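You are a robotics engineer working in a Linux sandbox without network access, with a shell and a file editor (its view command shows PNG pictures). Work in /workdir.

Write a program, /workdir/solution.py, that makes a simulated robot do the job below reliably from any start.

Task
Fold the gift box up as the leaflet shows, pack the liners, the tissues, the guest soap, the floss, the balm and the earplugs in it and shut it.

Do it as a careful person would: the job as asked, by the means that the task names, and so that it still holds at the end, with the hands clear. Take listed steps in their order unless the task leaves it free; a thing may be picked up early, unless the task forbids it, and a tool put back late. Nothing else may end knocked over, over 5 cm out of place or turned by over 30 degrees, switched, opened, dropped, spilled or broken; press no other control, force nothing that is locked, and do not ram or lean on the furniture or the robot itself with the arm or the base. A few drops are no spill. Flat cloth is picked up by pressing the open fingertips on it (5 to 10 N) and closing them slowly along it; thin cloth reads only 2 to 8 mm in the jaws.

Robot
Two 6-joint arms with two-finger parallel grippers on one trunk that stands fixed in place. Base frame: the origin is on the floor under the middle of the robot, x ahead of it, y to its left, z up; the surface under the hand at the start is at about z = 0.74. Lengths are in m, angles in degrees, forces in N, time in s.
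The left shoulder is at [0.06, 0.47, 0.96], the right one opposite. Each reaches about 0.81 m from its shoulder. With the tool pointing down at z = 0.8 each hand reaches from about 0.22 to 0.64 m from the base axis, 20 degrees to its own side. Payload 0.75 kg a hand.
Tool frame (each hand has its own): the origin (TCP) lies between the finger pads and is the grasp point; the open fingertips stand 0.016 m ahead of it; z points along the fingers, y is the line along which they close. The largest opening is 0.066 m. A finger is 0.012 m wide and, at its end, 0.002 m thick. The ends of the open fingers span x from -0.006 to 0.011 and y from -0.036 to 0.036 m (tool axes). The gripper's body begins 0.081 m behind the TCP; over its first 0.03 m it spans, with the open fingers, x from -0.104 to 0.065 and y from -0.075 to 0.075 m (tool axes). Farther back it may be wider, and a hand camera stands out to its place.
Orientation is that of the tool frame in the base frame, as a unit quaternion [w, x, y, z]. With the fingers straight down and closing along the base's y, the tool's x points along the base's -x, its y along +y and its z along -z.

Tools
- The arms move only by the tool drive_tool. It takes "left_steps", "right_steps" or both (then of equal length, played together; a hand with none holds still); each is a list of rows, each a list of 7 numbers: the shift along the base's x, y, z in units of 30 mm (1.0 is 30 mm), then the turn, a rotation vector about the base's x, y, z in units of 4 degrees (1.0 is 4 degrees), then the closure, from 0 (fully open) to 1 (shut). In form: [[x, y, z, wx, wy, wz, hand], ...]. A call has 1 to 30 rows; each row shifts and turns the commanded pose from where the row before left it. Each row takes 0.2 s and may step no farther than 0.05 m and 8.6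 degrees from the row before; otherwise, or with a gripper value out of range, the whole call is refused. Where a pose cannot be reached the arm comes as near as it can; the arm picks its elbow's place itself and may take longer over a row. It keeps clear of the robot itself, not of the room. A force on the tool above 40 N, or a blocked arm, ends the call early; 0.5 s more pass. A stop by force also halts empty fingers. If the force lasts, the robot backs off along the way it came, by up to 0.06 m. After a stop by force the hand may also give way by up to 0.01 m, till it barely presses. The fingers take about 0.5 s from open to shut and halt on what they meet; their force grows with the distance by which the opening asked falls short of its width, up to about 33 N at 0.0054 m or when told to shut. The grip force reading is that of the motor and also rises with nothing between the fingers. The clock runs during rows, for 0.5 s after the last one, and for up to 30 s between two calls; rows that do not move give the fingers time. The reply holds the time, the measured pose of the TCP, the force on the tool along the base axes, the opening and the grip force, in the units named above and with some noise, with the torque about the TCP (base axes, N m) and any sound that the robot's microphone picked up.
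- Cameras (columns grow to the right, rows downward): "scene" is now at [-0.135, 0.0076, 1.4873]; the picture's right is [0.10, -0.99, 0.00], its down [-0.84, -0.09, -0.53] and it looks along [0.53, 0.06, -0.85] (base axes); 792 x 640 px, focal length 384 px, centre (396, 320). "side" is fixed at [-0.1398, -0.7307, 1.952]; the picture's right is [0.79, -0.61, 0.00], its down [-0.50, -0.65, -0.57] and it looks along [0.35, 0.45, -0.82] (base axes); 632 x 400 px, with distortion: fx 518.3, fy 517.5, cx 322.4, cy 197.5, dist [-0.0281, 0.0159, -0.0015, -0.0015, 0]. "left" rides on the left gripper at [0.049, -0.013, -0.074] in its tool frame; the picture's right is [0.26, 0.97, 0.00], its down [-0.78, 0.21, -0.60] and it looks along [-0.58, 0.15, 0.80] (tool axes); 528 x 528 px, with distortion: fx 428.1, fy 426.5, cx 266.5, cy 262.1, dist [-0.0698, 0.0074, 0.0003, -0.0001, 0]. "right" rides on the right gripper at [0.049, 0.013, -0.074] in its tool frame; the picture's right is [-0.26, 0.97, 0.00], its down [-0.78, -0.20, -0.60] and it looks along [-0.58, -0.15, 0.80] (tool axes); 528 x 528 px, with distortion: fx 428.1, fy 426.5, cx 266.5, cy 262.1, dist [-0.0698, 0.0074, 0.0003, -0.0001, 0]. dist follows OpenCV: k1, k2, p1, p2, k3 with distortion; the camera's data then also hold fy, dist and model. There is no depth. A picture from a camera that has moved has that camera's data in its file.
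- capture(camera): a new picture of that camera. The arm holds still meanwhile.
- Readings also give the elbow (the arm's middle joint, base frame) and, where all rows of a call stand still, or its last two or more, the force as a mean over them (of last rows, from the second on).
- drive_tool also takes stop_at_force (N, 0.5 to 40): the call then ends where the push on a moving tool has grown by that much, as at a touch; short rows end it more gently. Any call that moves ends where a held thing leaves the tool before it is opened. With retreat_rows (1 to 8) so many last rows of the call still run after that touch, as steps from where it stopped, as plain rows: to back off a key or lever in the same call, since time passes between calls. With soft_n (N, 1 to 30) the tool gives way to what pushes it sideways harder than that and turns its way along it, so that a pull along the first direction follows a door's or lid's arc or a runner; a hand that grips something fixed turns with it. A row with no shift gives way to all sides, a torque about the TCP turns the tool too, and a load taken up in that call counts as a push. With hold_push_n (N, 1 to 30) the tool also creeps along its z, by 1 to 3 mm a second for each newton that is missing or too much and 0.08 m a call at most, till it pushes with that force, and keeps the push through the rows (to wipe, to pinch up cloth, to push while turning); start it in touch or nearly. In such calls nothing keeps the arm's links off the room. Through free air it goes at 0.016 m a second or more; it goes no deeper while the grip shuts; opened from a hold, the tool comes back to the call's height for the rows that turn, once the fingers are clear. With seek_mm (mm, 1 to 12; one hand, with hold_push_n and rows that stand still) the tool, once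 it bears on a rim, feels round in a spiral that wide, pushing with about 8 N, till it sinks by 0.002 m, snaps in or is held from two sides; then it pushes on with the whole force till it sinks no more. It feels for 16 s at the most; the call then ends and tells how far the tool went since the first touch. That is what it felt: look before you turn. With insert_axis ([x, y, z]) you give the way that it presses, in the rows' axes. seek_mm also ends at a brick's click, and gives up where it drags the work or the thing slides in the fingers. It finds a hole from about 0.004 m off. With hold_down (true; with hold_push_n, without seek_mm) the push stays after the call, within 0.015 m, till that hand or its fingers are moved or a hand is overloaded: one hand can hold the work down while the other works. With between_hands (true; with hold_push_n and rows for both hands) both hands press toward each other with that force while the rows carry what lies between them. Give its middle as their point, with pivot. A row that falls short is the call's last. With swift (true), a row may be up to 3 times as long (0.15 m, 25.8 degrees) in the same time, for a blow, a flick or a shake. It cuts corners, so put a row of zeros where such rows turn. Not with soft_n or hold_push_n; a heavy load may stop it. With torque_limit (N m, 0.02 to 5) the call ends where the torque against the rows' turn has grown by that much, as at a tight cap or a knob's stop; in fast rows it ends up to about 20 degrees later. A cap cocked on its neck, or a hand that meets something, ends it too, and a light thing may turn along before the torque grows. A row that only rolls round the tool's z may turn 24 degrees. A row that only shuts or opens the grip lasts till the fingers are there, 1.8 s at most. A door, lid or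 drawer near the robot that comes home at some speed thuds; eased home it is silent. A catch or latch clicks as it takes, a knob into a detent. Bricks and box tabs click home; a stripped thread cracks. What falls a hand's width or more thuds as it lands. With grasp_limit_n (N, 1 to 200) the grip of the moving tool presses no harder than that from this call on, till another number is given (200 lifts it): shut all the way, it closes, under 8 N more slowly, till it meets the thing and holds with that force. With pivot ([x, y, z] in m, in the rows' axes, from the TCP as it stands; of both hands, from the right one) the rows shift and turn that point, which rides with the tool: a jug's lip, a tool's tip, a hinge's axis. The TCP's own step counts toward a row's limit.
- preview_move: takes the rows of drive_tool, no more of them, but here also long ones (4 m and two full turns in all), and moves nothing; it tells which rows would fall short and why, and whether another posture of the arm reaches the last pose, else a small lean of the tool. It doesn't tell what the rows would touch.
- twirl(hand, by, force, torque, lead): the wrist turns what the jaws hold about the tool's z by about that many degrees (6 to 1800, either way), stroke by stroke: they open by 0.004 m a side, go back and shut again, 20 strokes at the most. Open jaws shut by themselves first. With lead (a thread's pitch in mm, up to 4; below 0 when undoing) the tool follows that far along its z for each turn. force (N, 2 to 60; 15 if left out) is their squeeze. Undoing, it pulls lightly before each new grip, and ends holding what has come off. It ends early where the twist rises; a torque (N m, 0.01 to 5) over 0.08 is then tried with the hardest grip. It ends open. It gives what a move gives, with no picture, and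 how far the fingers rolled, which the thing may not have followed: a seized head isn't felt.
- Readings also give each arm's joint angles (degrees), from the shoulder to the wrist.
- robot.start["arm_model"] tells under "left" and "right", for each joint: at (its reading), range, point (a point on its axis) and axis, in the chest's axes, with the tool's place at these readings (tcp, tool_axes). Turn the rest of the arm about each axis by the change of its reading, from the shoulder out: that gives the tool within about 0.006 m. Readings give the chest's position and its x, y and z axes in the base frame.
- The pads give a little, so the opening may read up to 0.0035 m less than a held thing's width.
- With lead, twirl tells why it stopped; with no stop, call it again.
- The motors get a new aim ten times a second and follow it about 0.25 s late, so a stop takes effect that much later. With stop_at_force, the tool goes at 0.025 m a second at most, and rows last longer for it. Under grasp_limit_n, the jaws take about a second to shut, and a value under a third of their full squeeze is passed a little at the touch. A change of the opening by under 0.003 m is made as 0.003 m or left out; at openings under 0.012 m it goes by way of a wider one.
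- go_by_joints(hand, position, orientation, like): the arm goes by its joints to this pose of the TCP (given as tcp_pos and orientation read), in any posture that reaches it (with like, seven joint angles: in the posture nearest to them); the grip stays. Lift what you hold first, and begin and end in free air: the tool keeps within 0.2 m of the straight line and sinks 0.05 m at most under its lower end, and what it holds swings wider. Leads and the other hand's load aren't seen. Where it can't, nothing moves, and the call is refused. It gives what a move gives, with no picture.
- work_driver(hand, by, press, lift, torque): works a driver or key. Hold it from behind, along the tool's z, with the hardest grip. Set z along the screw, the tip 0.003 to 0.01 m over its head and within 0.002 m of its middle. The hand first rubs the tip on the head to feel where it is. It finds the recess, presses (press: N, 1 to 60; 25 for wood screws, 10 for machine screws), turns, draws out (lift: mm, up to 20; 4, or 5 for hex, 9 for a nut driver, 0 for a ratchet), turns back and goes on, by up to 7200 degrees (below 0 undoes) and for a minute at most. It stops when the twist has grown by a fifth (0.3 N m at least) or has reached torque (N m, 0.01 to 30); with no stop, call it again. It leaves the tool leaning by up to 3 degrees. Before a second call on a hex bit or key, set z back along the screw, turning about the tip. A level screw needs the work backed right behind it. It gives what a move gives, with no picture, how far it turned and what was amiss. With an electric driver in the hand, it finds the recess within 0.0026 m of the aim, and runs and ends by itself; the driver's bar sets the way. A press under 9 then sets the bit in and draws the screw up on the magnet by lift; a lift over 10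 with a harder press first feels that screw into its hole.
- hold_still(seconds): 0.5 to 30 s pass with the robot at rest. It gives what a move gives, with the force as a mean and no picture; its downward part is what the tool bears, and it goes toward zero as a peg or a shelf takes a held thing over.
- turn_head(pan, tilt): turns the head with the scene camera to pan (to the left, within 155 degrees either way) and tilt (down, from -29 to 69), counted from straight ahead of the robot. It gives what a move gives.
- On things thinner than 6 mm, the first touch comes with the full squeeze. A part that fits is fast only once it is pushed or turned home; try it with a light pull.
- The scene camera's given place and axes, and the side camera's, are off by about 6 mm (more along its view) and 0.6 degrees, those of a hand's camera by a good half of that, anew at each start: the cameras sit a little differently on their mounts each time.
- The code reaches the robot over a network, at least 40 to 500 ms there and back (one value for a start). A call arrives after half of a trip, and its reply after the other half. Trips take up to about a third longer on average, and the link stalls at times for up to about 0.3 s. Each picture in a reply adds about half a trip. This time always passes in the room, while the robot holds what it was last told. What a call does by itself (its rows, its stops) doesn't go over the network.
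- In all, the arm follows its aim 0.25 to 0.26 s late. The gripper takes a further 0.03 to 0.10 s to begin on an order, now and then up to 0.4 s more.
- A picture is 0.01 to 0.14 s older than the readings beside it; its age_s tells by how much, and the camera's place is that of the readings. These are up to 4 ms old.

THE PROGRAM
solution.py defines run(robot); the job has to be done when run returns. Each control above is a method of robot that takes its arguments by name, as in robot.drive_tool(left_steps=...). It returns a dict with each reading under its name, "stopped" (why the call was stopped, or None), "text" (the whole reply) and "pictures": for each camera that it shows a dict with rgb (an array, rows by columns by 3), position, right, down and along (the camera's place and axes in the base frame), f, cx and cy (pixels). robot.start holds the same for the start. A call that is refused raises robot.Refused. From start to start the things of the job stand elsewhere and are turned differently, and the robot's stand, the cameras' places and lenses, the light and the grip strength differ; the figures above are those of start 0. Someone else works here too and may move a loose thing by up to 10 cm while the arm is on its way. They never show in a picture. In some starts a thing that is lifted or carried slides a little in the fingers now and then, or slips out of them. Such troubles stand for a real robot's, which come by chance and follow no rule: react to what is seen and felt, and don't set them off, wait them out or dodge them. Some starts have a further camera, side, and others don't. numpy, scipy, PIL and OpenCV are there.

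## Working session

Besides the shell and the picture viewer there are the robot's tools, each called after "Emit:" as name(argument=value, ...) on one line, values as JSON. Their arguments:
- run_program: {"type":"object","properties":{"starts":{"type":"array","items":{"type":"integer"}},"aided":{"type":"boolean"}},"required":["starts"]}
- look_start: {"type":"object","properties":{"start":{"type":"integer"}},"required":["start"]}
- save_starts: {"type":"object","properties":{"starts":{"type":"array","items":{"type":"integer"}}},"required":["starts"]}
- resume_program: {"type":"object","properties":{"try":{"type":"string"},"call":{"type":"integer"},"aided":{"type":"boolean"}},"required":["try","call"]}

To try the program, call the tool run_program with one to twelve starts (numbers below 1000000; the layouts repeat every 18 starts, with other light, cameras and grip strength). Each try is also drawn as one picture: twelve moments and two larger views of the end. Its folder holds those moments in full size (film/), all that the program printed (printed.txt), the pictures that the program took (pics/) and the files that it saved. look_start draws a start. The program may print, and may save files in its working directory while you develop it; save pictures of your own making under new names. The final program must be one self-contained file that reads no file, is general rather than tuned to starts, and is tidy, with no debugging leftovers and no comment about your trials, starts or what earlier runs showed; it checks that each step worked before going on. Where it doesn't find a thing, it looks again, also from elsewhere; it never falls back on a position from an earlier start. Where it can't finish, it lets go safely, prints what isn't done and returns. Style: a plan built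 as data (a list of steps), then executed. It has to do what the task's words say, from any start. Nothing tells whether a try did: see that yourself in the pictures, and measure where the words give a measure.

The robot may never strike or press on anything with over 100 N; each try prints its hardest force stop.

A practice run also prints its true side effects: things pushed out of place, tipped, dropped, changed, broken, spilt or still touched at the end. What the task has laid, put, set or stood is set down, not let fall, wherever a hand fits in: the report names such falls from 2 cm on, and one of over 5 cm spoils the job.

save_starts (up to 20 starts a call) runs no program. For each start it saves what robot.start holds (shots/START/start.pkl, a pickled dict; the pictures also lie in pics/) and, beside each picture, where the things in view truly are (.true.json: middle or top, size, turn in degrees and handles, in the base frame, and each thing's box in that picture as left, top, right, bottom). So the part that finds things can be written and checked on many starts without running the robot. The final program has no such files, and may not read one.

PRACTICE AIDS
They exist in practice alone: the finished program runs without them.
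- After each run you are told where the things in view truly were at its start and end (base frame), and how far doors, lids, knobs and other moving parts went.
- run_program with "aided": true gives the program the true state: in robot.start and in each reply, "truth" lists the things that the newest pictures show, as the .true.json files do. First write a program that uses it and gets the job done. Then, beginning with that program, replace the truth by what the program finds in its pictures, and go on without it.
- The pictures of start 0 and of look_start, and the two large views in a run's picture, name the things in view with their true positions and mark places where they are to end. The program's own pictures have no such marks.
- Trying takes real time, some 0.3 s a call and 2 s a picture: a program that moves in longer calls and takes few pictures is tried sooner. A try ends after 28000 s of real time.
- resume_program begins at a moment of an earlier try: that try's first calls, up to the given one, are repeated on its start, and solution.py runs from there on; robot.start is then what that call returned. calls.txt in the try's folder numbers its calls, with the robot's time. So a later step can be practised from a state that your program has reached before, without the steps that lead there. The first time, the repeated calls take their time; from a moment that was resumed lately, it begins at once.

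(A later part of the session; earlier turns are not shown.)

```bash
cd /workdir; grep -l "pry_ways('side\|pry_side" runs/*/solution.py | tr '\n' ' '; for r in 020 025 026 037 038; do echo "== $r"; f=$(ls -d runs/${r}_*|head -1); sed -n '/^def run(robot)/,$p' $f/solution.py; cut -c1-200 $f/log.txt | head -30; done; sed -n '/def pry_side/,/def fold_side/p' runs/026_start16/solution.py; echo; cut -c1-220 runs/071_start16/log.txt runs/072_start16/log.txt;  sed -n '/^def run(robot)/,$p' runs/072_start16/solution.py
```

```text
runs/021_start16/solution.py runs/022_start16/solution.py runs/023_start16/solution.py runs/024_start16/solution.py runs/025_start16/solution.py runs/026_start16/solution.py runs/027_start16/solution.py == 020
def run(robot):
    body,S=restore(robot,'018_start16/side'); box=S['box']; R=body.right; L=body.left
    s=1; out=box.pose.R[:,0]*s; Rm=hand_axes(box.pose.R[:,0],out*14); g=.0
    def wall(a,r=.042,f=4):
        c,n=np.cos(np.radians(a)),np.sin(np.radians(a)); rad=out*c+UP*n; tan=-out*n+UP*c
        return fingertip_at(box.pose([s*.1015,-.055,CARD/2])+rad*r-tan*.003,hand_axes(box.pose.R[:,0],out*np.interp(a,[40,100,160],[16,16,5])),0,g,tan*f)
    def tb(tag): 
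        true_box(body,box,('scene',),tag)
    last=45
    for a,wait in ((140,0),(140,0),(140,3),(140,10),(140,30),(140,60)):
        p=wall(last-12,f=0)
        body.move({R:[fingertip_at(box.pose([.165,-.055,.08]),Rm),fingertip_at(box.pose([.165,-.055,.035]),Rm),p.shifted(out*.005)]+[(wall(b),.012) for b in np.arange(a,last-10,-10)[::-1]]})
        if wait: tb('at %d'%a)
        for k in range(0,wait,30): body.robot.hold_still(seconds=min(wait,30))
        body.move({R:[(wall(b,f=0),.012) for b in np.arange(a,45,-12)]+[fingertip_at(box.pose([.165,-.055,.035]),Rm),fingertip_at(box.pose([.165,-.055,.08]),Rm)]})
        last=true_box(body,box,('scene',),'released after %d'%wait).folds['side+']
    body.robot.hold_still(seconds=30); tb('rested'); save(body,'side',box=true_box(body,box))
released after 0 call 79 box [ 338.8 -230.2] -2.3 tilt 0 {'side+': 67.2}
released after 0 call 82 box [ 338.7 -230.2] -2.4 tilt 0 {'side+': 70.6}
at 140 call 84 box [ 338.4 -230.2] -2.5 tilt 0 {'side+': 133.0}
released after 3 call 87 box [ 338.1 -230.2] -2.4 tilt 0 {'side+': 77.0}
at 140 call 89 box [ 338.1 -230.3] -2.2 tilt 0 {'side+': 132.0}
released after 10 call 92 box [ 337.7 -230.2] -2.4 tilt 0 {'side+': 77.6}
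at 140 call 94 box [ 337.7 -230.2] -2.4 tilt 0 {'side+': 130.2}
released after 30 call 97 box [ 336.2 -230.1] -2.8 tilt 0 {'side+': 77.6}
at 140 call 99 box [ 336.2 -230.2] -2.9 tilt 0 {'side+': 127.2}
released after 60 call 103 box [ 335.  -230.7] -3.0 tilt 0 {'side+': 77.6}
rested call 105 box [ 335.  -230.7] -3.0 tilt 0 {'side+': 77.6}
 call 106 box [ 335.  -230.7] -3.0 tilt 0 {'side+': 77.6}
saved side at call 106
== 025
def run(robot):
    j=resume(robot,'021_start16/B'); L,R=j.left,j.right
    s=-1; crease=Crease(j.box,'side-',0.0); arm=R
    def trial(tag,axes,push,kw,peak=45,gapout=5):
        offset=np.zeros(3)
        def at(angle, beyond=0.0, radial=0.0, down=0.0):
            force = -radial * crease.radial(angle) + min(angle / 10, 2.5) * crease.tangent(angle) - down * UP
            return fingertip_at(crease.outside(angle, SIDE_WIDTH + beyond) + offset, axes(angle), push=force, **kw)
        start = at(0, gapout * MM)
        j.against(L, arm, [start.shifted(UP * 0.04), (start.shifted(UP * 0.01), 0.02), (at(0, gapout * MM, down=4), 0.004),(at(0, 0, 3, 4), 0.003), at(0, 0, push, 4)])
        offset += crease.out * (crease.out @ (arm.pose.p - arm.aim.pose.p)); log(tag,'offset',offset/MM)
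        j.against(L, arm, [at(0, 0, push, 4)])
        for a in np.arange(0,peak,5):
            j.against(L, arm, [at(b, 0, push) for b in (a,a+2.5,a+5)])
            miss=(arm.pose.p-arm.aim.pose.p)/MM
            j.body.robot.capture(camera='right'); f=true_state(j.body)[1]
            log('  ',a+5,miss,arm.force,f.get('side-'),f.get('back ear-'))
            if miss[0]>6: break
        else:
            j.against(L, arm, [at(angle, 0, push) for angle in span(peak, 24, 4)] + [at(22, 2 * MM), at(20, 9 * MM)], step=0.005)
        j.against(L,arm,[arm.aim.pushing((0,0,0)).shifted(UP*.02),start.shifted(UP*.04)]); j.see(tag,('scene','right'))
        return j.box.folds['side-']
    X=j.box.pose.R[:,0]
    #if trial('flank',lambda a:hand_axes(-j.box.pose.R[:,1],-crease.out*3),8,dict(flank=1))>3: return
    if trial('roll',lambda a:hand_axes(X,crease.out*(3-.7*a)),8,dict(finger=s,gap=.05))>3: return
   CLOSE hands/deck [40  2] at [3 2] of 5
   UNREACHABLE left [0, 1, 2, 3, 4]
roll offset [-1.9  0.   0. ]
   CLOSE hands/deck [41  4] at [0 0] of 1
   UNREACHABLE left [0]
   CLOSE hands/deck [37  4] at [2 0] of 3
   UNREACHABLE left [0, 1, 2]
   5 [ 0.4 -0.4 -0.7] [-14.8  -8.    2.1] 3.8 0.1
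   UNREACHABLE left [0, 1, 2]
   10 [ 0.7 -0.6  0.1] [-15.   -7.2   1.6] 9.5 0.1
   UNREACHABLE left [0, 1, 2]
   15 [ 0.6 -0.7 -0.7] [-14.6  -7.9   1.2] -0.0 0.1
   UNREACHABLE left [0, 1, 2]
   20 [8.6 1.1 2.7] [-7.4 -5.5  2. ] -0.0 0.1
   UNREACHABLE left [0, 1]
roll call 127 box [ 393.1 -230. ] -0.4 tilt 0 {'side+': 77.3}
== 026
def run(robot):
    j=resume(robot,'021_start16/B'); L,R=j.left,j.right
    j.cams=('scene','right'); j.pry_side(-1); j.see('set')
    if j.box.folds['side-']<4: return
    j.fold_side(-1); j.see('side'); j.release(L)
    j.drag(on_table(.35,-.225,0),{L:np.array([0,.15,CARD]),R:np.array([0,-.17,CARD])}); j.see('E'); j.save('sides')
    j.hold(L,0,.065)
    for s in (1,-1): j.fold_ear('back',s); j.see('ear')
    j.save('back')
   CLOSE hands/deck [38  3] at [2 1] of 4
   UNREACHABLE left [0, 1, 2, 3]
   CLOSE hands/deck [17  7] at [8 0] of 14
   UNREACHABLE left [0, 1, 2, 3, 4, 5, 6, 7, 8, 9, 10, 11, 12, 13]
set call 119 box [ 393.3 -230. ] -0.2 tilt 0 {'side-': 8.1, 'side+': 77.3}
   CLOSE hands/deck [33  5] at [22  1] of 31
   UNREACHABLE left [0, 1, 2, 3, 4, 5, 6, 7, 8, 9, 10, 11, 12, 13, 14, 15, 16, 17, 18, 19, 20, 21, 22, 23, 24, 25, 26, 27, 28, 29, 30]
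   over t 328 L [ 0.8 -0.7 -0.3] [-1.   5.6 16.3] 0 R [3.4 1.2 1. ] [-8.1 -6.7  6.1] 22 []
      call 123 box [ 399.  -229.8] 2.2 tilt 0 {'side-': 136.0, 'back ear-': -3.0, 'side+': 77.3}
   UNREACHABLE left [0, 1, 2, 3, 4, 5, 6, 7]
side call 126 box [ 398.9 -229.9] 2.1 tilt 0 {'side-': 76.0, 'side+': 77.3, 'back ear-': -1.1, 'front ear-': -1.1}
   UNREACHABLE right [3]
E call 132 box [ 352.7 -221.9] 2.5 tilt 0 {'back ear-': -1.1, 'front ear-': -1.1}
saved sides at call 132
   squeezed t 358 L [-0.5 -2.  -0.1] [-2.1  4.5 16.2] 0 R [ 3.4 -1.3  2.8] [-7.1 -6.5  2.2] 21 []
      call 137 box [ 352.9 -222.9] 2.4 tilt 0 {'front': 1.1, 'back ear+': 0.9, 'side+': 114.2, 'front ear+': -1.3, 'front ear-': -1.0}
ear call 140 box [ 350.9 -223.9] 1.1 tilt 0 {'front': 0.9, 'back ear+': 1.1, 'front ear+': -1.2, 'front ear-': -1.0, 'side+': 77.6, 'side-': 75.5}
   CLOSE hands/deck [47  2] at [16  1] of 25
== 037
def run(robot):
    j=resume(robot,'036_start16/plus'); L,R=j.left,j.right
    j.cams=('scene','right')
    def sway(s,force,peak=147):
        crease=Crease(j.box,'side'+SIGN[s],-.0)
        def at(angle,f=4.5):
            Rm=hand_axes(j.box.pose.R[:,0],crease.out*14)
            return fingertip_at(crease.outside(angle,SIDE_WIDTH-9*MM),Rm,s,np.interp(angle,[70,120],[.045,.02]),f*crease.tangent(angle))
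        return [at(62,0).shifted(UP*.03),at(62,0)]+[at(a) for a in span(70,peak,8)]+[at(peak,force)]*4, [at(peak)]+[at(a,0) for a in span(peak,68,8)]+[at(68,0).shifted(UP*.07)]
    s=1
    for force,peak in ((2,100),(8,147),(22,147)):
        a,b=sway(s,force,peak); j.work(R,a); j.note('force %d'%(force)); j.against(R,b); j.see('set')
    j.body.take(j.body.robot.hold_still(seconds=28)); j.see('later')
    j.save('plus')
   force 2 t 472 L [-0.5 -2.1 -0.4] [ 1.  -1.2 19.4] 60 R [-2.   3.3  0.8] [12.5  7.9 -4.7] 30 []
      call 164 box [ 350.2 -223.9] 1.1 tilt 0 {'side+': 98.1, 'front ear-': -0.9, 'back ear+': -7.5, 'front ear+': -7.4, 'side-': 75.5}
set call 167 box [ 350.4 -223.9] 1.1 tilt 0 {'front ear-': -0.9, 'side+': 86.2, 'side-': 75.5, 'back ear+': -7.5, 'front ear+': -7.4}
   force 8 t 481 L [-0.4 -2.  -0.5] [-3.5  1.6 18.2] 60 R [-0.9  1.9  0.9] [ 3.8  1.3 11.7] 21 []
      call 171 box [ 350.4 -223.9] 1.2 tilt 0 {'side+': 142.8, 'front ear-': -0.9, 'back ear+': -14.3, 'front ear+': -14.1, 'side-': 75.4}
set call 174 box [ 350.4 -223.9] 1.1 tilt 0 {'front ear-': -0.9, 'side+': 86.2, 'side-': 75.4, 'back ear+': -7.6, 'front ear+': -7.6}
   force 22 t 491 L [ 0.  -2.1 -0.3] [ -0.2 -13.2  20.6] 61 R [-3.3  1.  -0.8] [ 8.3 -1.2 17.5] 20 []
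      call 178 box [ 350.2 -224.1] 1.0 tilt 0 {'side+': 147.1, 'front ear-': -0.9, 'back ear+': -23.1, 'front ear+': -22.9}
set call 181 box [ 350.3 -223.9] 1.1 tilt 0 {'front ear-': -0.9, 'side+': 87.5, 'side-': 75.4, 'back ear+': -10.5, 'front ear+': -10.4}
later call 184 box [ 350.1 -223.9] 1.0 tilt 0 {'front ear-': -0.9, 'side+': 87.5, 'side-': 75.4, 'front ear+': -10.4, 'back ear+': -10.5}
saved plus at call 184
== 038
def run(robot):
    j=resume(robot,'037_start16/plus'); L,R=j.left,j.right
    j.cams=('scene',); j.stand_off(R,L)
    j.hold(R,[(0,-20,60)],[L.aim]); j.slide(R,on_table(.385,-.222,0)); j.stand_off(R); j.see('B')
    j.hold(L,[(40,102,60),(55,158,60)],j.side_way(-1)); j.work(R,j.side_way(-1)); j.stand_off(L,R); j.see('side')
    j.hold(R,[(0,-20,60)],[L.aim]); j.slide(R,on_table(.355,-.22,0)); j.stand_off(R); j.see('E'); j.save('sides')
    for s in (1,-1):
        j.hold(L,[(-s*20,55,60),(-s*30,102,60)],j.ear_way('back',s)); j.work(R,j.ear_way('back',s)); j.stand_off(L,R); j.see('ear')
    for s in (1,-1):
        j.hold(L,[(-s*55,158,60),(-s*72,165,35)],j.ear_way('front',s)); j.work(R,j.ear_way('front',s)); j.stand_off(L,R); j.see('ear')
    j.save('ears')
    for s in (1,-1):
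        w=j.straighten_way(R,s); j.move({R:R.way_to(w[0],CLEAR)+w}); j.see('straight',('scene','right'))
    j.stand_off(R); j.see('all'); j.save('straight')
B call 192 box [ 379.1 -215.4] -0.4 tilt 0 {'back ear-': -0.9, 'back ear+': -10.5}
side call 199 box [ 377.9 -211. ] -0.3 tilt 0 {'back ear-': -0.9, 'back ear+': -10.5}
E call 205 box [ 353.1 -221. ] 0.4 tilt 0 {'back ear-': -0.9, 'back ear+': -10.5}
saved sides at call 205
ear call 212 box [ 350.9 -217.4] 0.6 tilt 0 {'back ear-': -0.9, 'back ear+': 76.7}
ear call 219 box [ 352.  -212.8] 2.3 tilt 0 {'back ear-': -1.5, 'back ear+': 76.6}
ear call 226 box [ 350.  -208.8] 2.3 tilt 0 {'back ear-': -1.4, 'back ear+': 76.6}
   CLOSE hands/deck [48  5] at [10  1] of 39
ear call 235 box [ 367.  -211.5] 8.3 tilt 0 {'back ear-': -1.2, 'back ear+': 76.4}
saved ears at call 235
straight call 239 box [ 370.2 -210.7] 8.3 tilt 0 {'side+': 88.1, 'back ear+': 76.4, 'front ear+': 78.7}
straight call 242 box [ 366.  -211.3] 9.0 tilt 0 {'side-': 60.1, 'front ear-': 73.4, 'back ear-': -1.2, 'back ear+': 76.4}
all call 245 box [ 366.  -210.9] 8.9 tilt 0 {'back ear-': -1.2, 'back ear+': 76.4}
saved straight at call 245
    def pry_side(self, s, peak=48, push=9, roll=0.2):
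        """Presses a finger's pad against a flat side's edge and flicks it up, far enough to get under it afterwards."""
        arm, crease = self.right, Crease(self.box, 'side' + SIGN[s], 0.0)
        offset = np.zeros(3)

        def at(angle, beyond=0.0, radial=0.0, down=0.0):
            R = hand_axes(self.box.pose.R[:, 0], crease.out * (3 - roll * angle))
            force = -radial * crease.radial(angle) + min(angle / 10, 2.5) * crease.tangent(angle) - down * UP
            return fingertip_at(crease.outside(angle, SIDE_WIDTH + beyond) + offset, R, s, 0.055, force)

        start = at(0, 6 * MM)
        self.move({arm: arm.way_to(start, TABLE + 0.1)})
        self.against(self.left, arm, [(start.shifted(UP * 0.01), 0.02), (at(0, 6 * MM, down=4), 0.004),
                                      (at(0, 0, 3, 4), 0.003), at(0, 0, push, 4)])
        offset += crease.out * (crease.out @ (arm.pose.p - arm.aim.pose.p))
        self.against(self.left, arm, [at(0, 0, push, 4)] * 2 + [at(0, 0, push)] + [at(angle, 0, push) for angle in span(0, peak, 8)[1:]]
                     + [at(peak, 0, push), at(peak - 8, 0, push), at(peak - 16, 0, 5), at(peak - 22, 0, 1), at(20, 10 * MM)])

    def fold_side(self, s, peak=138):

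begin call 293 box [ 338.6 -137. ] 2.0 tilt 0 {'inner': 1.0, 'rim': 55.1}
   pinched t 909 L [-1.   1.5 -0.2] [  7.  -17.   -4.4] 8 R [ 0.7 -3.3  0.6] [-2.9 -2.5 15.6] 40 []
      call 298 box [ 339.9 -137.2] 1.8 tilt 0 {'front': 90.0, 'inner': 109.5, 'rim': 70.6, 'front ear-': 89.6, 'back ear+': 85.4, 'front ear+': 89.6, 'back ear-': 74.8}
   18 t 911 L [-1.1  1.7 -0.2] [-2.   3.7 -4.9] 8 R [ 0.7 -3.2  0.6] [-2.9 -2.  16.8] 40 []
      call 300 box [ 339.9 -137.3] 1.8 tilt 0 {'front': 89.9, 'inner': 109.3, 'rim': 70.9, 'front ear-': 89.6, 'back ear+': 85.4, 'front ear+': 89.6, 'back ear-': 74.8}
   12 t 913 L [-1.1  1.7  0. ] [  4.8 -10.1  -5.3] 9 R [ 0.7 -3.1  0.7] [-2.6 -2.1 16.9] 40 []
      call 302 box [ 339.9 -137.3] 1.8 tilt 0 {'front': 89.9, 'inner': 109.2, 'rim': 70.9, 'front ear-': 89.6, 'back ear+': 85.4, 'front ear+': 89.6, 'back ear-': 74.8}
   8 t 915 L [-1.1  1.8  0. ] [ 3.4 -9.6 -4.9] 9 R [ 0.8 -3.   0.6] [-2.  -2.2 15.3] 40 []
      call 304 box [ 339.9 -137.3] 1.8 tilt 0 {'front': 89.9, 'inner': 109.2, 'rim': 70.9, 'front ear-': 89.6, 'back ear+': 85.4, 'front ear+': 89.6, 'back ear-': 74.8}
   6 t 917 L [-1.1  1.8  0.1] [ 3.9 -8.2 -3.7] 9 R [ 0.8 -2.9  0.6] [-1.5 -2.8 15.8] 40 []
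      call 306 box [ 340.1 -137.3] 1.7 tilt 0 {'front': 89.9, 'inner': 109.1, 'rim': 71.0, 'front ear-': 89.6, 'back ear+': 85.4, 'front ear+': 89.6, 'back ear-': 74.8}
   4 t 919 L [-1.   1.8  0.2] [ 3.8 -8.3 -3.7] 9 R [ 0.8 -2.9  0.6] [-2.5 -1.9 15.7] 40 []
      call 308 box [ 340.3 -137.3] 1.9 tilt 0 {'front': 89.9, 'inner': 108.7, 'rim': 71.4, 'front ear-': 89.6, 'back ear+': 85.4, 'front ear+': 89.6, 'back ear-': 74.8}
   3 t 921 L [-1.   1.9  0.2] [ 2.5 -7.9 -5.9] 9 R [ 0.8 -2.9  0.7] [-2.  -1.9 15.5] 40 []
      call 310 box [ 340.3 -137.3] 1.9 tilt 0 {'front': 89.9, 'inner': 108.3, 'rim': 71.8, 'front ear-': 89.6, 'back ear+': 85.4, 'front ear+': 89.6, 'back ear-': 74.8}
   2 t 924 L [-1.3  1.8  0.3] [ 2.8 -7.2 -5.4] 9 R [ 0.8 -2.8  0.7] [-1.8 -2.6 17. ] 40 []
      call 312 box [ 340.3 -137.3] 1.9 tilt 0 {'front': 89.9, 'inner': 107.9, 'rim': 72.2, 'front ear-': 89.6, 'back ear+': 85.4, 'front ear+': 89.6, 'back ear-': 74.8}
 call 316 box [ 339.9 -137.7] 1.8 tilt 0 {'back ear-': 74.8, 'back ear+': 85.4}
saved locked at call 316
 call 322 box [ 379.4 -133.7] 0.9 tilt 0 {'back ear-': 74.8, 'rim': 78.1}
saved D at call 322
begin call 317 box [ 339.9 -137.7] 1.8 tilt 0 {'back ear-': 74.8, 'back ear+': 85.4}
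   #318 drive_tool: heard: click, click
   3 t 940 L [-2.  -0.6 -1.7] [-3.6  6.4  8.2] 20 R [ 2.2 -2.   4.6] [ 3.4  0.7 -4.8] 40 ['heard: click, click']
      call 319 box [ 339.7 -137.7] 1.8 tilt 0 {'rim': 80.1, 'inner': 98.9, 'front': 90.4, 'front ear+': 89.9, 'front ear-': 89.9, 'side+': 89.9, 'side-': 89.1}
[-2.  71.4 54. ]
   8 t 941 L [-1.9 -0.8 -1.8] [-1.1  3.1 13.9] 20 R [ 2.3 -2.1  5. ] [ 2.4  1.1 -5.3] 40 []
      call 321 box [ 339.7 -137.7] 1.8 tilt 0 {'rim': 80.1, 'inner': 98.9, 'front': 90.5, 'front ear+': 90.1, 'front ear-': 90.1, 'side+': 89.9, 'side-': 89.1}
[-1.9 71.1 53.9]
   14 t 943 L [-2.  -0.1 -1.9] [-3.2  7.4 17.7] 20 R [ 2.6 -2.4  5.3] [ 3.3  0.6 -4.4] 40 []
      call 323 box [ 339.7 -137.7] 1.8 tilt 0 {'rim': 80.1, 'inner': 98.9, 'front': 89.6, 'front ear+': 89.6, 'front ear-': 89.6, 'side+': 89.9, 'side-': 89.1}
[-2.  71.9 53.7]
   20 t 945 L [-1.9 -0.5 -2. ] [ 5.2 -6.7 24.9] 20 R [ 2.8 -2.5  5.6] [ 3.7  0.3 -3.4] 40 []
      call 325 box [ 339.7 -137.8] 1.8 tilt 0 {'rim': 80.1, 'inner': 98.9, 'front': 90.0, 'front ear+': 89.6, 'front ear-': 89.6, 'side+': 89.9, 'side-': 89.1}
[-1.9 71.4 53.6]
   off t 947 L [-2.1 -0.8 -0.2] [ 3.2 -3.4 -5.6] 20 R [ 2.7 -2.3  6.2] [ 3.5 -0.5 -3.5] 40 []
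      call 327 box [ 339.7 -137.6] 1.9 tilt 0 {'rim': 80.2, 'inner': 98.9, 'front': 89.5, 'front ear+': 89.6, 'front ear-': 89.6, 'side+': 89.9, 'side-': 89.1}
def run(robot):
    j=resume(robot,'071_start16/locked'); L,R=j.left,j.right
    j.cams=('scene',); j.see('begin'); P=j.box.pose
    a=fingertip_at(P([0,.072,.055]),hand_axes(P.R[:,0],P.R[:,1]*20),gap=.02)
    j.move({L:j.pressing(L,a,3)}); j.note('3'); log(P.inverse()(tip(L))/MM)
    for N in (8,14,20):
        j.move({L:[L.aim.pushing(-UP*N)]*4}); j.note(str(N)); log(P.inverse()(tip(L))/MM)
    j.move({L:j.lifting(L,TABLE+.08)}); j.note('off')
```

```bash
cd /workdir; ls; wc -l src/*.py; cat mk.sh; cat lg
```

```text
allv.pkl
cal_003_start13.pkl
cal_003_start16.pkl
cal_003_start6.pkl
dev.py
exp.py
kin.py
lg
lib0.py
mk.sh
off.py
pics
runs
sheet.py
shots
show.py
solution.py
src
start0
t1.py
t10.py
t11.py
t12.py
t13.py
t14.py
t15.py
t16.py
t2.py
t20.py
t21.py
t22.py
t23.py
t24.py
t25.py
t26.py
t27.py
t28.py
t3.py
t4.py
t5.py
t6.py
t7.py
t8.py
t9.py
v
  107 src/a_geometry.py
  252 src/b_arms.py
  128 src/c_box.py
  195 src/d_sight.py
   76 src/e_hands.py
  390 src/f_job.py
  147 src/x_dev.py
 1295 total
#!/bin/bash
cd /workdir; cat src/[a-w]_*.py src/x_dev.py $1 > solution.py; python3 -c "import solution"
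#!/bin/bash
cat $(ls -dt /workdir/runs/* | head -1)/log.txt
```

```bash
cd /workdir; cat src/a_geometry.py src/b_arms.py
```

```text
import itertools
import re

import cv2
import numpy as np
from scipy.ndimage import gaussian_filter, map_coordinates
from scipy.optimize import least_squares
from scipy.spatial import cKDTree
from scipy.spatial.transform import Rotation

# ---------------------------------------------------------------- geometry

MM = 1e-3
TABLE = 0.74
UP = np.array([0.0, 0.0, 1.0])
DOWN = np.diag([-1.0, 1.0, -1.0])


class Trouble(Exception):
    """A step did not work and could not be put right."""


def unit(v):
    v = np.asarray(v, float)
    return v / (np.linalg.norm(v, axis=-1, keepdims=True) + 1e-12)


def turn(axis, degrees):
    """Rotation matrix about a unit axis."""
    x, y, z = axis
    c, s = np.cos(np.radians(degrees)), np.sin(np.radians(degrees))
    k = 1 - c
    return np.array([[c + x * x * k, x * y * k - z * s, x * z * k + y * s],
                     [x * y * k + z * s, c + y * y * k, y * z * k - x * s],
                     [x * z * k - y * s, y * z * k + x * s, c + z * z * k]])


def rot_x(degrees):
    return turn((1, 0, 0), degrees)


def rot_y(degrees):
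    return turn((0, 1, 0), degrees)


def rot_z(degrees):
    return turn((0, 0, 1), degrees)


def from_vector(degrees):
    size = float(np.linalg.norm(degrees))
    return turn(np.asarray(degrees) / size, size) if size > 1e-12 else np.eye(3)


def to_vector(matrix):
    return Rotation.from_matrix(matrix).as_rotvec(degrees=True)


def wrap(degrees, period=360.0):
    return (degrees + period / 2) % period - period / 2


def span(first, last, step):
    return np.linspace(first, last, int(np.ceil(abs(last - first) / step)) + 1)


class Pose:
    """A frame: its origin p and its axes, the columns of R."""

    def __init__(self, p=(0, 0, 0), R=None):
        self.p = np.array(p, float)
        self.R = np.eye(3) if R is None else np.array(R, float)

    def __matmul__(self, other):
        return Pose(self.p + self.R @ other.p, self.R @ other.R)

    def __call__(self, points):
        return np.asarray(points, float) @ self.R.T + self.p

    def inverse(self):
        return Pose(-self.R.T @ self.p, self.R.T)

    def shifted(self, by):
        return Pose(self.p + by, self.R)

    def toward(self, other, share):
        swing = to_vector(other.R @ self.R.T)
        return Pose(self.p + share * (other.p - self.p), from_vector(share * swing) @ self.R)

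    def gap(self, other):
        """Distance and angle to another frame."""
        return np.linalg.norm(other.p - self.p), np.linalg.norm(to_vector(other.R @ self.R.T))


def about(point, axis, degrees):
    """The motion that turns about a line."""
    R = turn(axis, degrees)
    return Pose(np.asarray(point) - R @ point, R)


def on_table(x, y, yaw):
    return Pose((x, y, TABLE), rot_z(yaw))


def yaw_of(pose):
    return np.degrees(np.arctan2(pose.R[1, 0], pose.R[0, 0]))


# -------------------------------------------------------------------- arms

UPPER_ARM = np.array([0.0596, 0.0, 0.3])
FOREARM, WRIST_TO_TCP = 0.3, 0.1998
JOINT_RANGE = np.array([[-175, 175], [-104, 70], [2, 178], [-175, 175], [-105, 126], [-175, 175]])
SAG = np.array([0.0, 0.21, 0.09, 1.1, 0.9, 0.0])           # degrees per N m of gravity load
FRICTION = np.array([0.19, 0.38, 0.42, 0.22, 0.28, 0.2])   # dead band in degrees, unloaded
FRICTION_PER_LOAD = np.array([0.0, 0.12, 0.0, 0.0, 0.0, 0.0])
FLEX = np.array([0.0, 0.0, 0.0, 0.25, 0.3, 0.0])           # unread bending, degrees per N m
YIELD = np.array([0.37, 0.22, 0.12, 0.65, 0.5, 1.0])       # degrees per N m that the hand exerts
OPENING = 0.066
FINGERTIP = np.array([2.6, 33.1, 16.5]) * MM               # middle of an open finger's end


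class Aim:
    """What a hand is to do: its pose, the gap of its fingers, and the force with which it pushes."""

    def __init__(self, pose, gap, push=(0, 0, 0)):
        self.pose, self.gap, self.push = pose, gap, np.array(push, float)

    def toward(self, other, share):
        return Aim(self.pose.toward(other.pose, share), other.gap, self.push + share * (other.push - self.push))

    def shifted(self, by):
        return Aim(self.pose.shifted(by), self.gap, self.push)

    def pushing(self, push):
        return Aim(self.pose, self.gap, push)

    def opened(self, gap):
        return Aim(self.pose, gap, self.push)

    def rows_to(self, other, step, swing):
        distance, angle = self.pose.gap(other.pose)
        return max(1, int(np.ceil(max(distance / step, angle / swing, np.linalg.norm(other.push - self.push) / 4) - 1e-6)))


class Arm:
    """One arm's kinematics, the errors of its readings, and what it was last told."""

    def __init__(self, name):
        self.name = name
        self.side = s = 1 if name == 'left' else -1
        self.shoulder = np.array([0.06, 0.47 * s, 0.96])
        axes = [[0.2558 * s, 0.9667, 0], [-0.7755, 0.2052 * s, -0.597], [-0.5771, 0.1526 * s, 0.8023]]
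        self.drawn_mount = Pose((0.0485, -0.0129 * s, -0.0741), Rotation.from_matrix(np.transpose(axes)).as_matrix())
        self.errors = np.zeros(17)      # joint offsets; camera turn and shift; base shift and tilt (degrees, mm)
        self.joints = np.zeros(6)       # as last read
        self.told = Pose()              # the commanded pose, in the robot's own terms
        self.sure = False               # whether that pose is known exactly
        self.aim = Aim(Pose(), OPENING)
        self.meant = np.zeros(6)        # joint angles that the last command was to bring about
        self.drift = np.zeros(6)        # the way each joint last moved
        self.gap = OPENING
        self.force = np.zeros(3)

    def chain(self, q):
        """Points on the joints' axes, the axes, and the tool's pose."""
        s = self.side
        R = rot_z(-s * q[0])
        axes = [np.array([0, 0, -s]), R[:, 1], R[:, 1]]
        R = R @ rot_y(q[1])
        elbow = self.shoulder + R @ UPPER_ARM
        R = R @ rot_y(q[2])
        wrist = elbow + FOREARM * R[:, 2]
        axes.append(-s * R[:, 2])
        R = R @ rot_z(-s * q[3])
        axes.append(R[:, 1])
        R = R @ rot_y(q[4]) @ rot_z(-s * q[5])
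        axes.append(-s * R[:, 2])
        points = np.array([self.shoulder, self.shoulder, elbow, wrist, wrist, wrist])
        return points, np.array(axes), Pose(wrist + WRIST_TO_TCP * R[:, 2], R)

    def forward(self, q):
        return self.chain(q)[2]

    def inverse(self, pose):
        """Elbow-up joint angles for a pose; a pose out of reach gives the stretched arm."""
        s = self.side
        w = pose.p - WRIST_TO_TCP * pose.R[:, 2] - self.shoulder
        a, b = np.linalg.norm(UPPER_ARM), FOREARM
        d = min(np.linalg.norm(w), a + b - 1e-6)
        heading = np.degrees(np.arctan2(w[1], w[0]))
        upper = np.arctan2(np.hypot(w[0], w[1]), w[2]) - np.arccos((a * a + d * d - b * b) / (2 * a * d))
        fore = np.degrees(upper + np.pi - np.arccos((a * a + b * b - d * d) / (2 * a * b)))
        lift = np.degrees(upper - np.arctan2(UPPER_ARM[0], UPPER_ARM[2]))
        M = (rot_z(heading) @ rot_y(fore)).T @ pose.R
        roll = np.degrees(np.arctan2(M[1, 2], M[0, 2]))
        bend = np.degrees(np.arccos(np.clip(M[2, 2], -1, 1)))
        spin = np.degrees(np.arctan2(M[2, 1], -M[2, 0]))
        return np.array([-s * heading, lift, fore - lift, -s * roll, bend, -s * spin])

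    def slack(self, pose):
        """How much farther the arm could stretch at this pose."""
        wrist = pose.p - WRIST_TO_TCP * pose.R[:, 2]
        return np.linalg.norm(UPPER_ARM) + FOREARM - np.linalg.norm(wrist - self.shoulder)

    def loads(self, q):
        """Gravity's torque on each joint."""
        points, axes, tool = self.chain(q)
        shoulder, elbow, wrist = points[1], points[2], points[3]
        places = np.array([0.3 * shoulder + 0.7 * elbow, 0.65 * elbow + 0.35 * wrist, 0.15 * elbow + 0.85 * wrist,
                           wrist + 0.05 * tool.R[:, 2], wrist + 0.115 * tool.R[:, 2]])
        weights = 9.81 * np.array([0.79, 0.32, 0.41, 0.115, 0.55])
        torques = np.zeros(6)
        for j in range(1, 6):
            lever = weights[j - 1:] @ (places[j - 1:] - points[j])
            torques[j] = axes[j][1] * lever[0] - axes[j][0] * lever[1]
        return torques

    def true_pose(self, q, errors=None):
        errors = self.errors if errors is None else errors
        return self.base(errors) @ self.forward(q + errors[:6] + FLEX * self.loads(q))

    def base(self, errors):
        return Pose(self.shoulder + errors[12:15] * MM, from_vector([*errors[15:], 0])) @ Pose(-self.shoulder)

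    def mount(self, errors=None):
        errors = self.errors if errors is None else errors
        return Pose(self.drawn_mount.p + errors[9:12] * MM, from_vector(errors[6:9]) @ self.drawn_mount.R)

    def joints_for(self, pose):
        """The readings at which the tool truly has this pose."""
        q = self.inverse(self.base(self.errors).inverse() @ pose)
        return q - self.errors[:6] - FLEX * self.loads(q)

    def reaches(self, pose, margin=2.0):
        q = self.joints_for(pose)
        inside = np.all(q > JOINT_RANGE[:, 0] + margin) and np.all(q < JOINT_RANGE[:, 1] - margin)
        return bool(inside and self.slack(pose) > 0.004 and q[2] > 20 and q[4] > 5)

    def follows(self, aims):
        """Whether the arm can go through these aims without turning its wrist over."""
        rolls = [self.joints_for(aim.pose)[5] for aim in aims]
        return all(self.reaches(aim.pose) for aim in aims) and np.abs(np.diff(rolls)).max(initial=0) < 90

    @property
    def pose(self):
        return self.true_pose(self.joints)

    def command_for(self, aim):
        """The command that brings an aim about against sag, friction and the arm's give."""
        q = self.joints_for(aim.pose)
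        moves = np.abs(q - self.meant) > 0.03
        self.drift = np.where(moves, np.sign(q - self.meant), self.drift)
        self.meant = np.where(moves, q, self.meant)
        load = self.loads(q)
        points, axes, tool = self.chain(q)
        effort = np.cross(axes, tool(FINGERTIP * [1, 0, 1]) - points) @ aim.push
        return self.forward(q + self.drift * (FRICTION + FRICTION_PER_LOAD * np.abs(load)) - SAG * load + YIELD * effort)

    def way_to(self, aim, height):
        """A way through free air to a place over an aim, with the TCP no lower than a height."""
        start, end = [Aim(Pose([*a.pose.p[:2], max(a.pose.p[2], height)], a.pose.R), a.gap) for a in (self.aim, aim)]
        first, last = self.joints_for(start.pose), self.joints_for(end.pose)
        shares = np.linspace(0, 1, int(start.pose.gap(end.pose)[1] > 60) * 3 + 2)[1:-1]
        between = [Aim(Pose(start.toward(end, share).pose.p, self.true_pose(first + share * (last - first)).R), end.gap) for share in shares]
        return [start] * int(start.pose.p[2] > self.aim.pose.p[2] + MM) + between + [end]

    def read(self, reply):
        w, x, y, z = reply[self.name + '_orientation']
        pose = Pose(reply[self.name + '_tcp_pos'], Rotation.from_quat([x, y, z, w]).as_matrix())
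        self.joints = self.refined(np.delete(np.array(reply[self.name + '_joint angles'], float), 2), pose)
        self.gap = reply[self.name + '_finger_gap']
        self.force = np.array(reply[self.name + '_wrist_force'], float)

    def refined(self, q, pose):
        """Joint angles near q that give the tool's reading, which has more digits than theirs."""
        for _ in range(2):
            points, axes, tool = self.chain(q)
            jacobian = np.vstack([np.cross(axes, tool.p - points).T * np.pi / 180 / MM, axes.T * 2])
            miss = np.r_[(pose.p - tool.p) / MM, to_vector(pose.R @ tool.R.T) * 2]
            q = q + np.linalg.solve(jacobian.T @ jacobian + 0.01 * np.eye(6), jacobian.T @ miss)
        return q


class Body:
    """Moves both arms through true poses."""

    def __init__(self, robot):
        self.robot = robot
        self.arms = {name: Arm(name) for name in ('left', 'right')}
        self.left, self.right = self.arms['left'], self.arms['right']
        self.reply, self.stops, self.clicks = None, [], 0
        self.take(robot.start)

    def take(self, reply):
        self.reply = reply
        self.clicks += reply.get('text', '').count('click')
        for arm in self.arms.values():
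            arm.read(reply)
        return reply

    def send_to(self, arm, pose):
        """A move by the joints, after which the commanded pose is known exactly."""
        x, y, z, w = Rotation.from_matrix(pose.R).as_quat()
        self.take(self.robot.go_by_joints(hand=arm.name, position=[float(v) for v in pose.p],
                                          orientation=[float(v) for v in (w, x, y, z)]))
        arm.told, arm.sure = pose, True
        self.start_afresh(arm)

    @staticmethod
    def start_afresh(arm):
        arm.aim, arm.meant, arm.drift = Aim(arm.pose, arm.aim.gap), arm.joints.copy(), np.zeros(6)

    def move(self, ways, step=0.03, swing=6.5, **options):
        """Takes the hands through their aims side by side. An aim may be given as (aim, step) for its own pace."""
        stages, last = [], {arm: arm.aim for arm in ways}
        for i in range(max(len(way) for way in ways.values())):
            legs = {}
            for arm, way in ways.items():
                aim = way[i] if i < len(way) else last[arm]
                legs[arm] = (last[arm], *(aim if isinstance(aim, tuple) else (aim, step)))
            count = max(start.rows_to(end, pace, swing) for start, end, pace in legs.values())
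            stages += [{arm: start.toward(end, k / count) for arm, (start, end, _) in legs.items()} for k in range(1, count + 1)]
            last = stages[-1]
        for _ in range(4):
            stages = self.play(stages, options)
            if not stages:
                return
        raise Trouble('the card keeps slipping from the fingers')

    def play(self, stages, options):
        """Drives through the stages. Gives those that are left where the fingers merely lost touch with something."""
        rows, owners = {arm: [] for arm in stages[0]}, []
        for i, stage in enumerate(stages):
            owners += [i] * self.add_rows(rows, stage)
        for begin in range(0, len(owners), 30):
            reply = self.take(self.robot.drive_tool(**{arm.name + '_steps': rows[arm][begin:begin + 30] for arm in rows}, **options))
            why = reply['stopped'] or next((line for line in reply['text'].splitlines() if 'out of reach' in line), None)
            if why:
                self.stops.append(why)
                for arm in rows:
                    arm.told, arm.sure = arm.forward(arm.joints), False
                row = re.search(r'row (\d+)', why)
                if not row or 'left the tool' not in why:
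                    raise Trouble('an arm was stopped: ' + why)
                return stages[owners[min(begin + int(row.group(1)) - 1, len(owners) - 1)]:]
        return []

    @staticmethod
    def add_rows(rows, aims):
        commands = {arm: arm.command_for(aim) for arm, aim in aims.items()}
        count = max(int(max(np.divide(arm.told.gap(command), (0.048, 8.4)))) + 1 for arm, command in commands.items())
        for arm, command in commands.items():
            shift = (command.p - arm.told.p) / 0.03 / count
            swing = to_vector(command.R @ arm.told.R.T) / 4 / count
            closure = np.clip(1 - aims[arm].gap / OPENING, 0, 1)
            rows[arm] += [[float(v) for v in (*shift, *swing, closure)]] * count
            arm.told, arm.aim = command, aims[arm]
        return count
```

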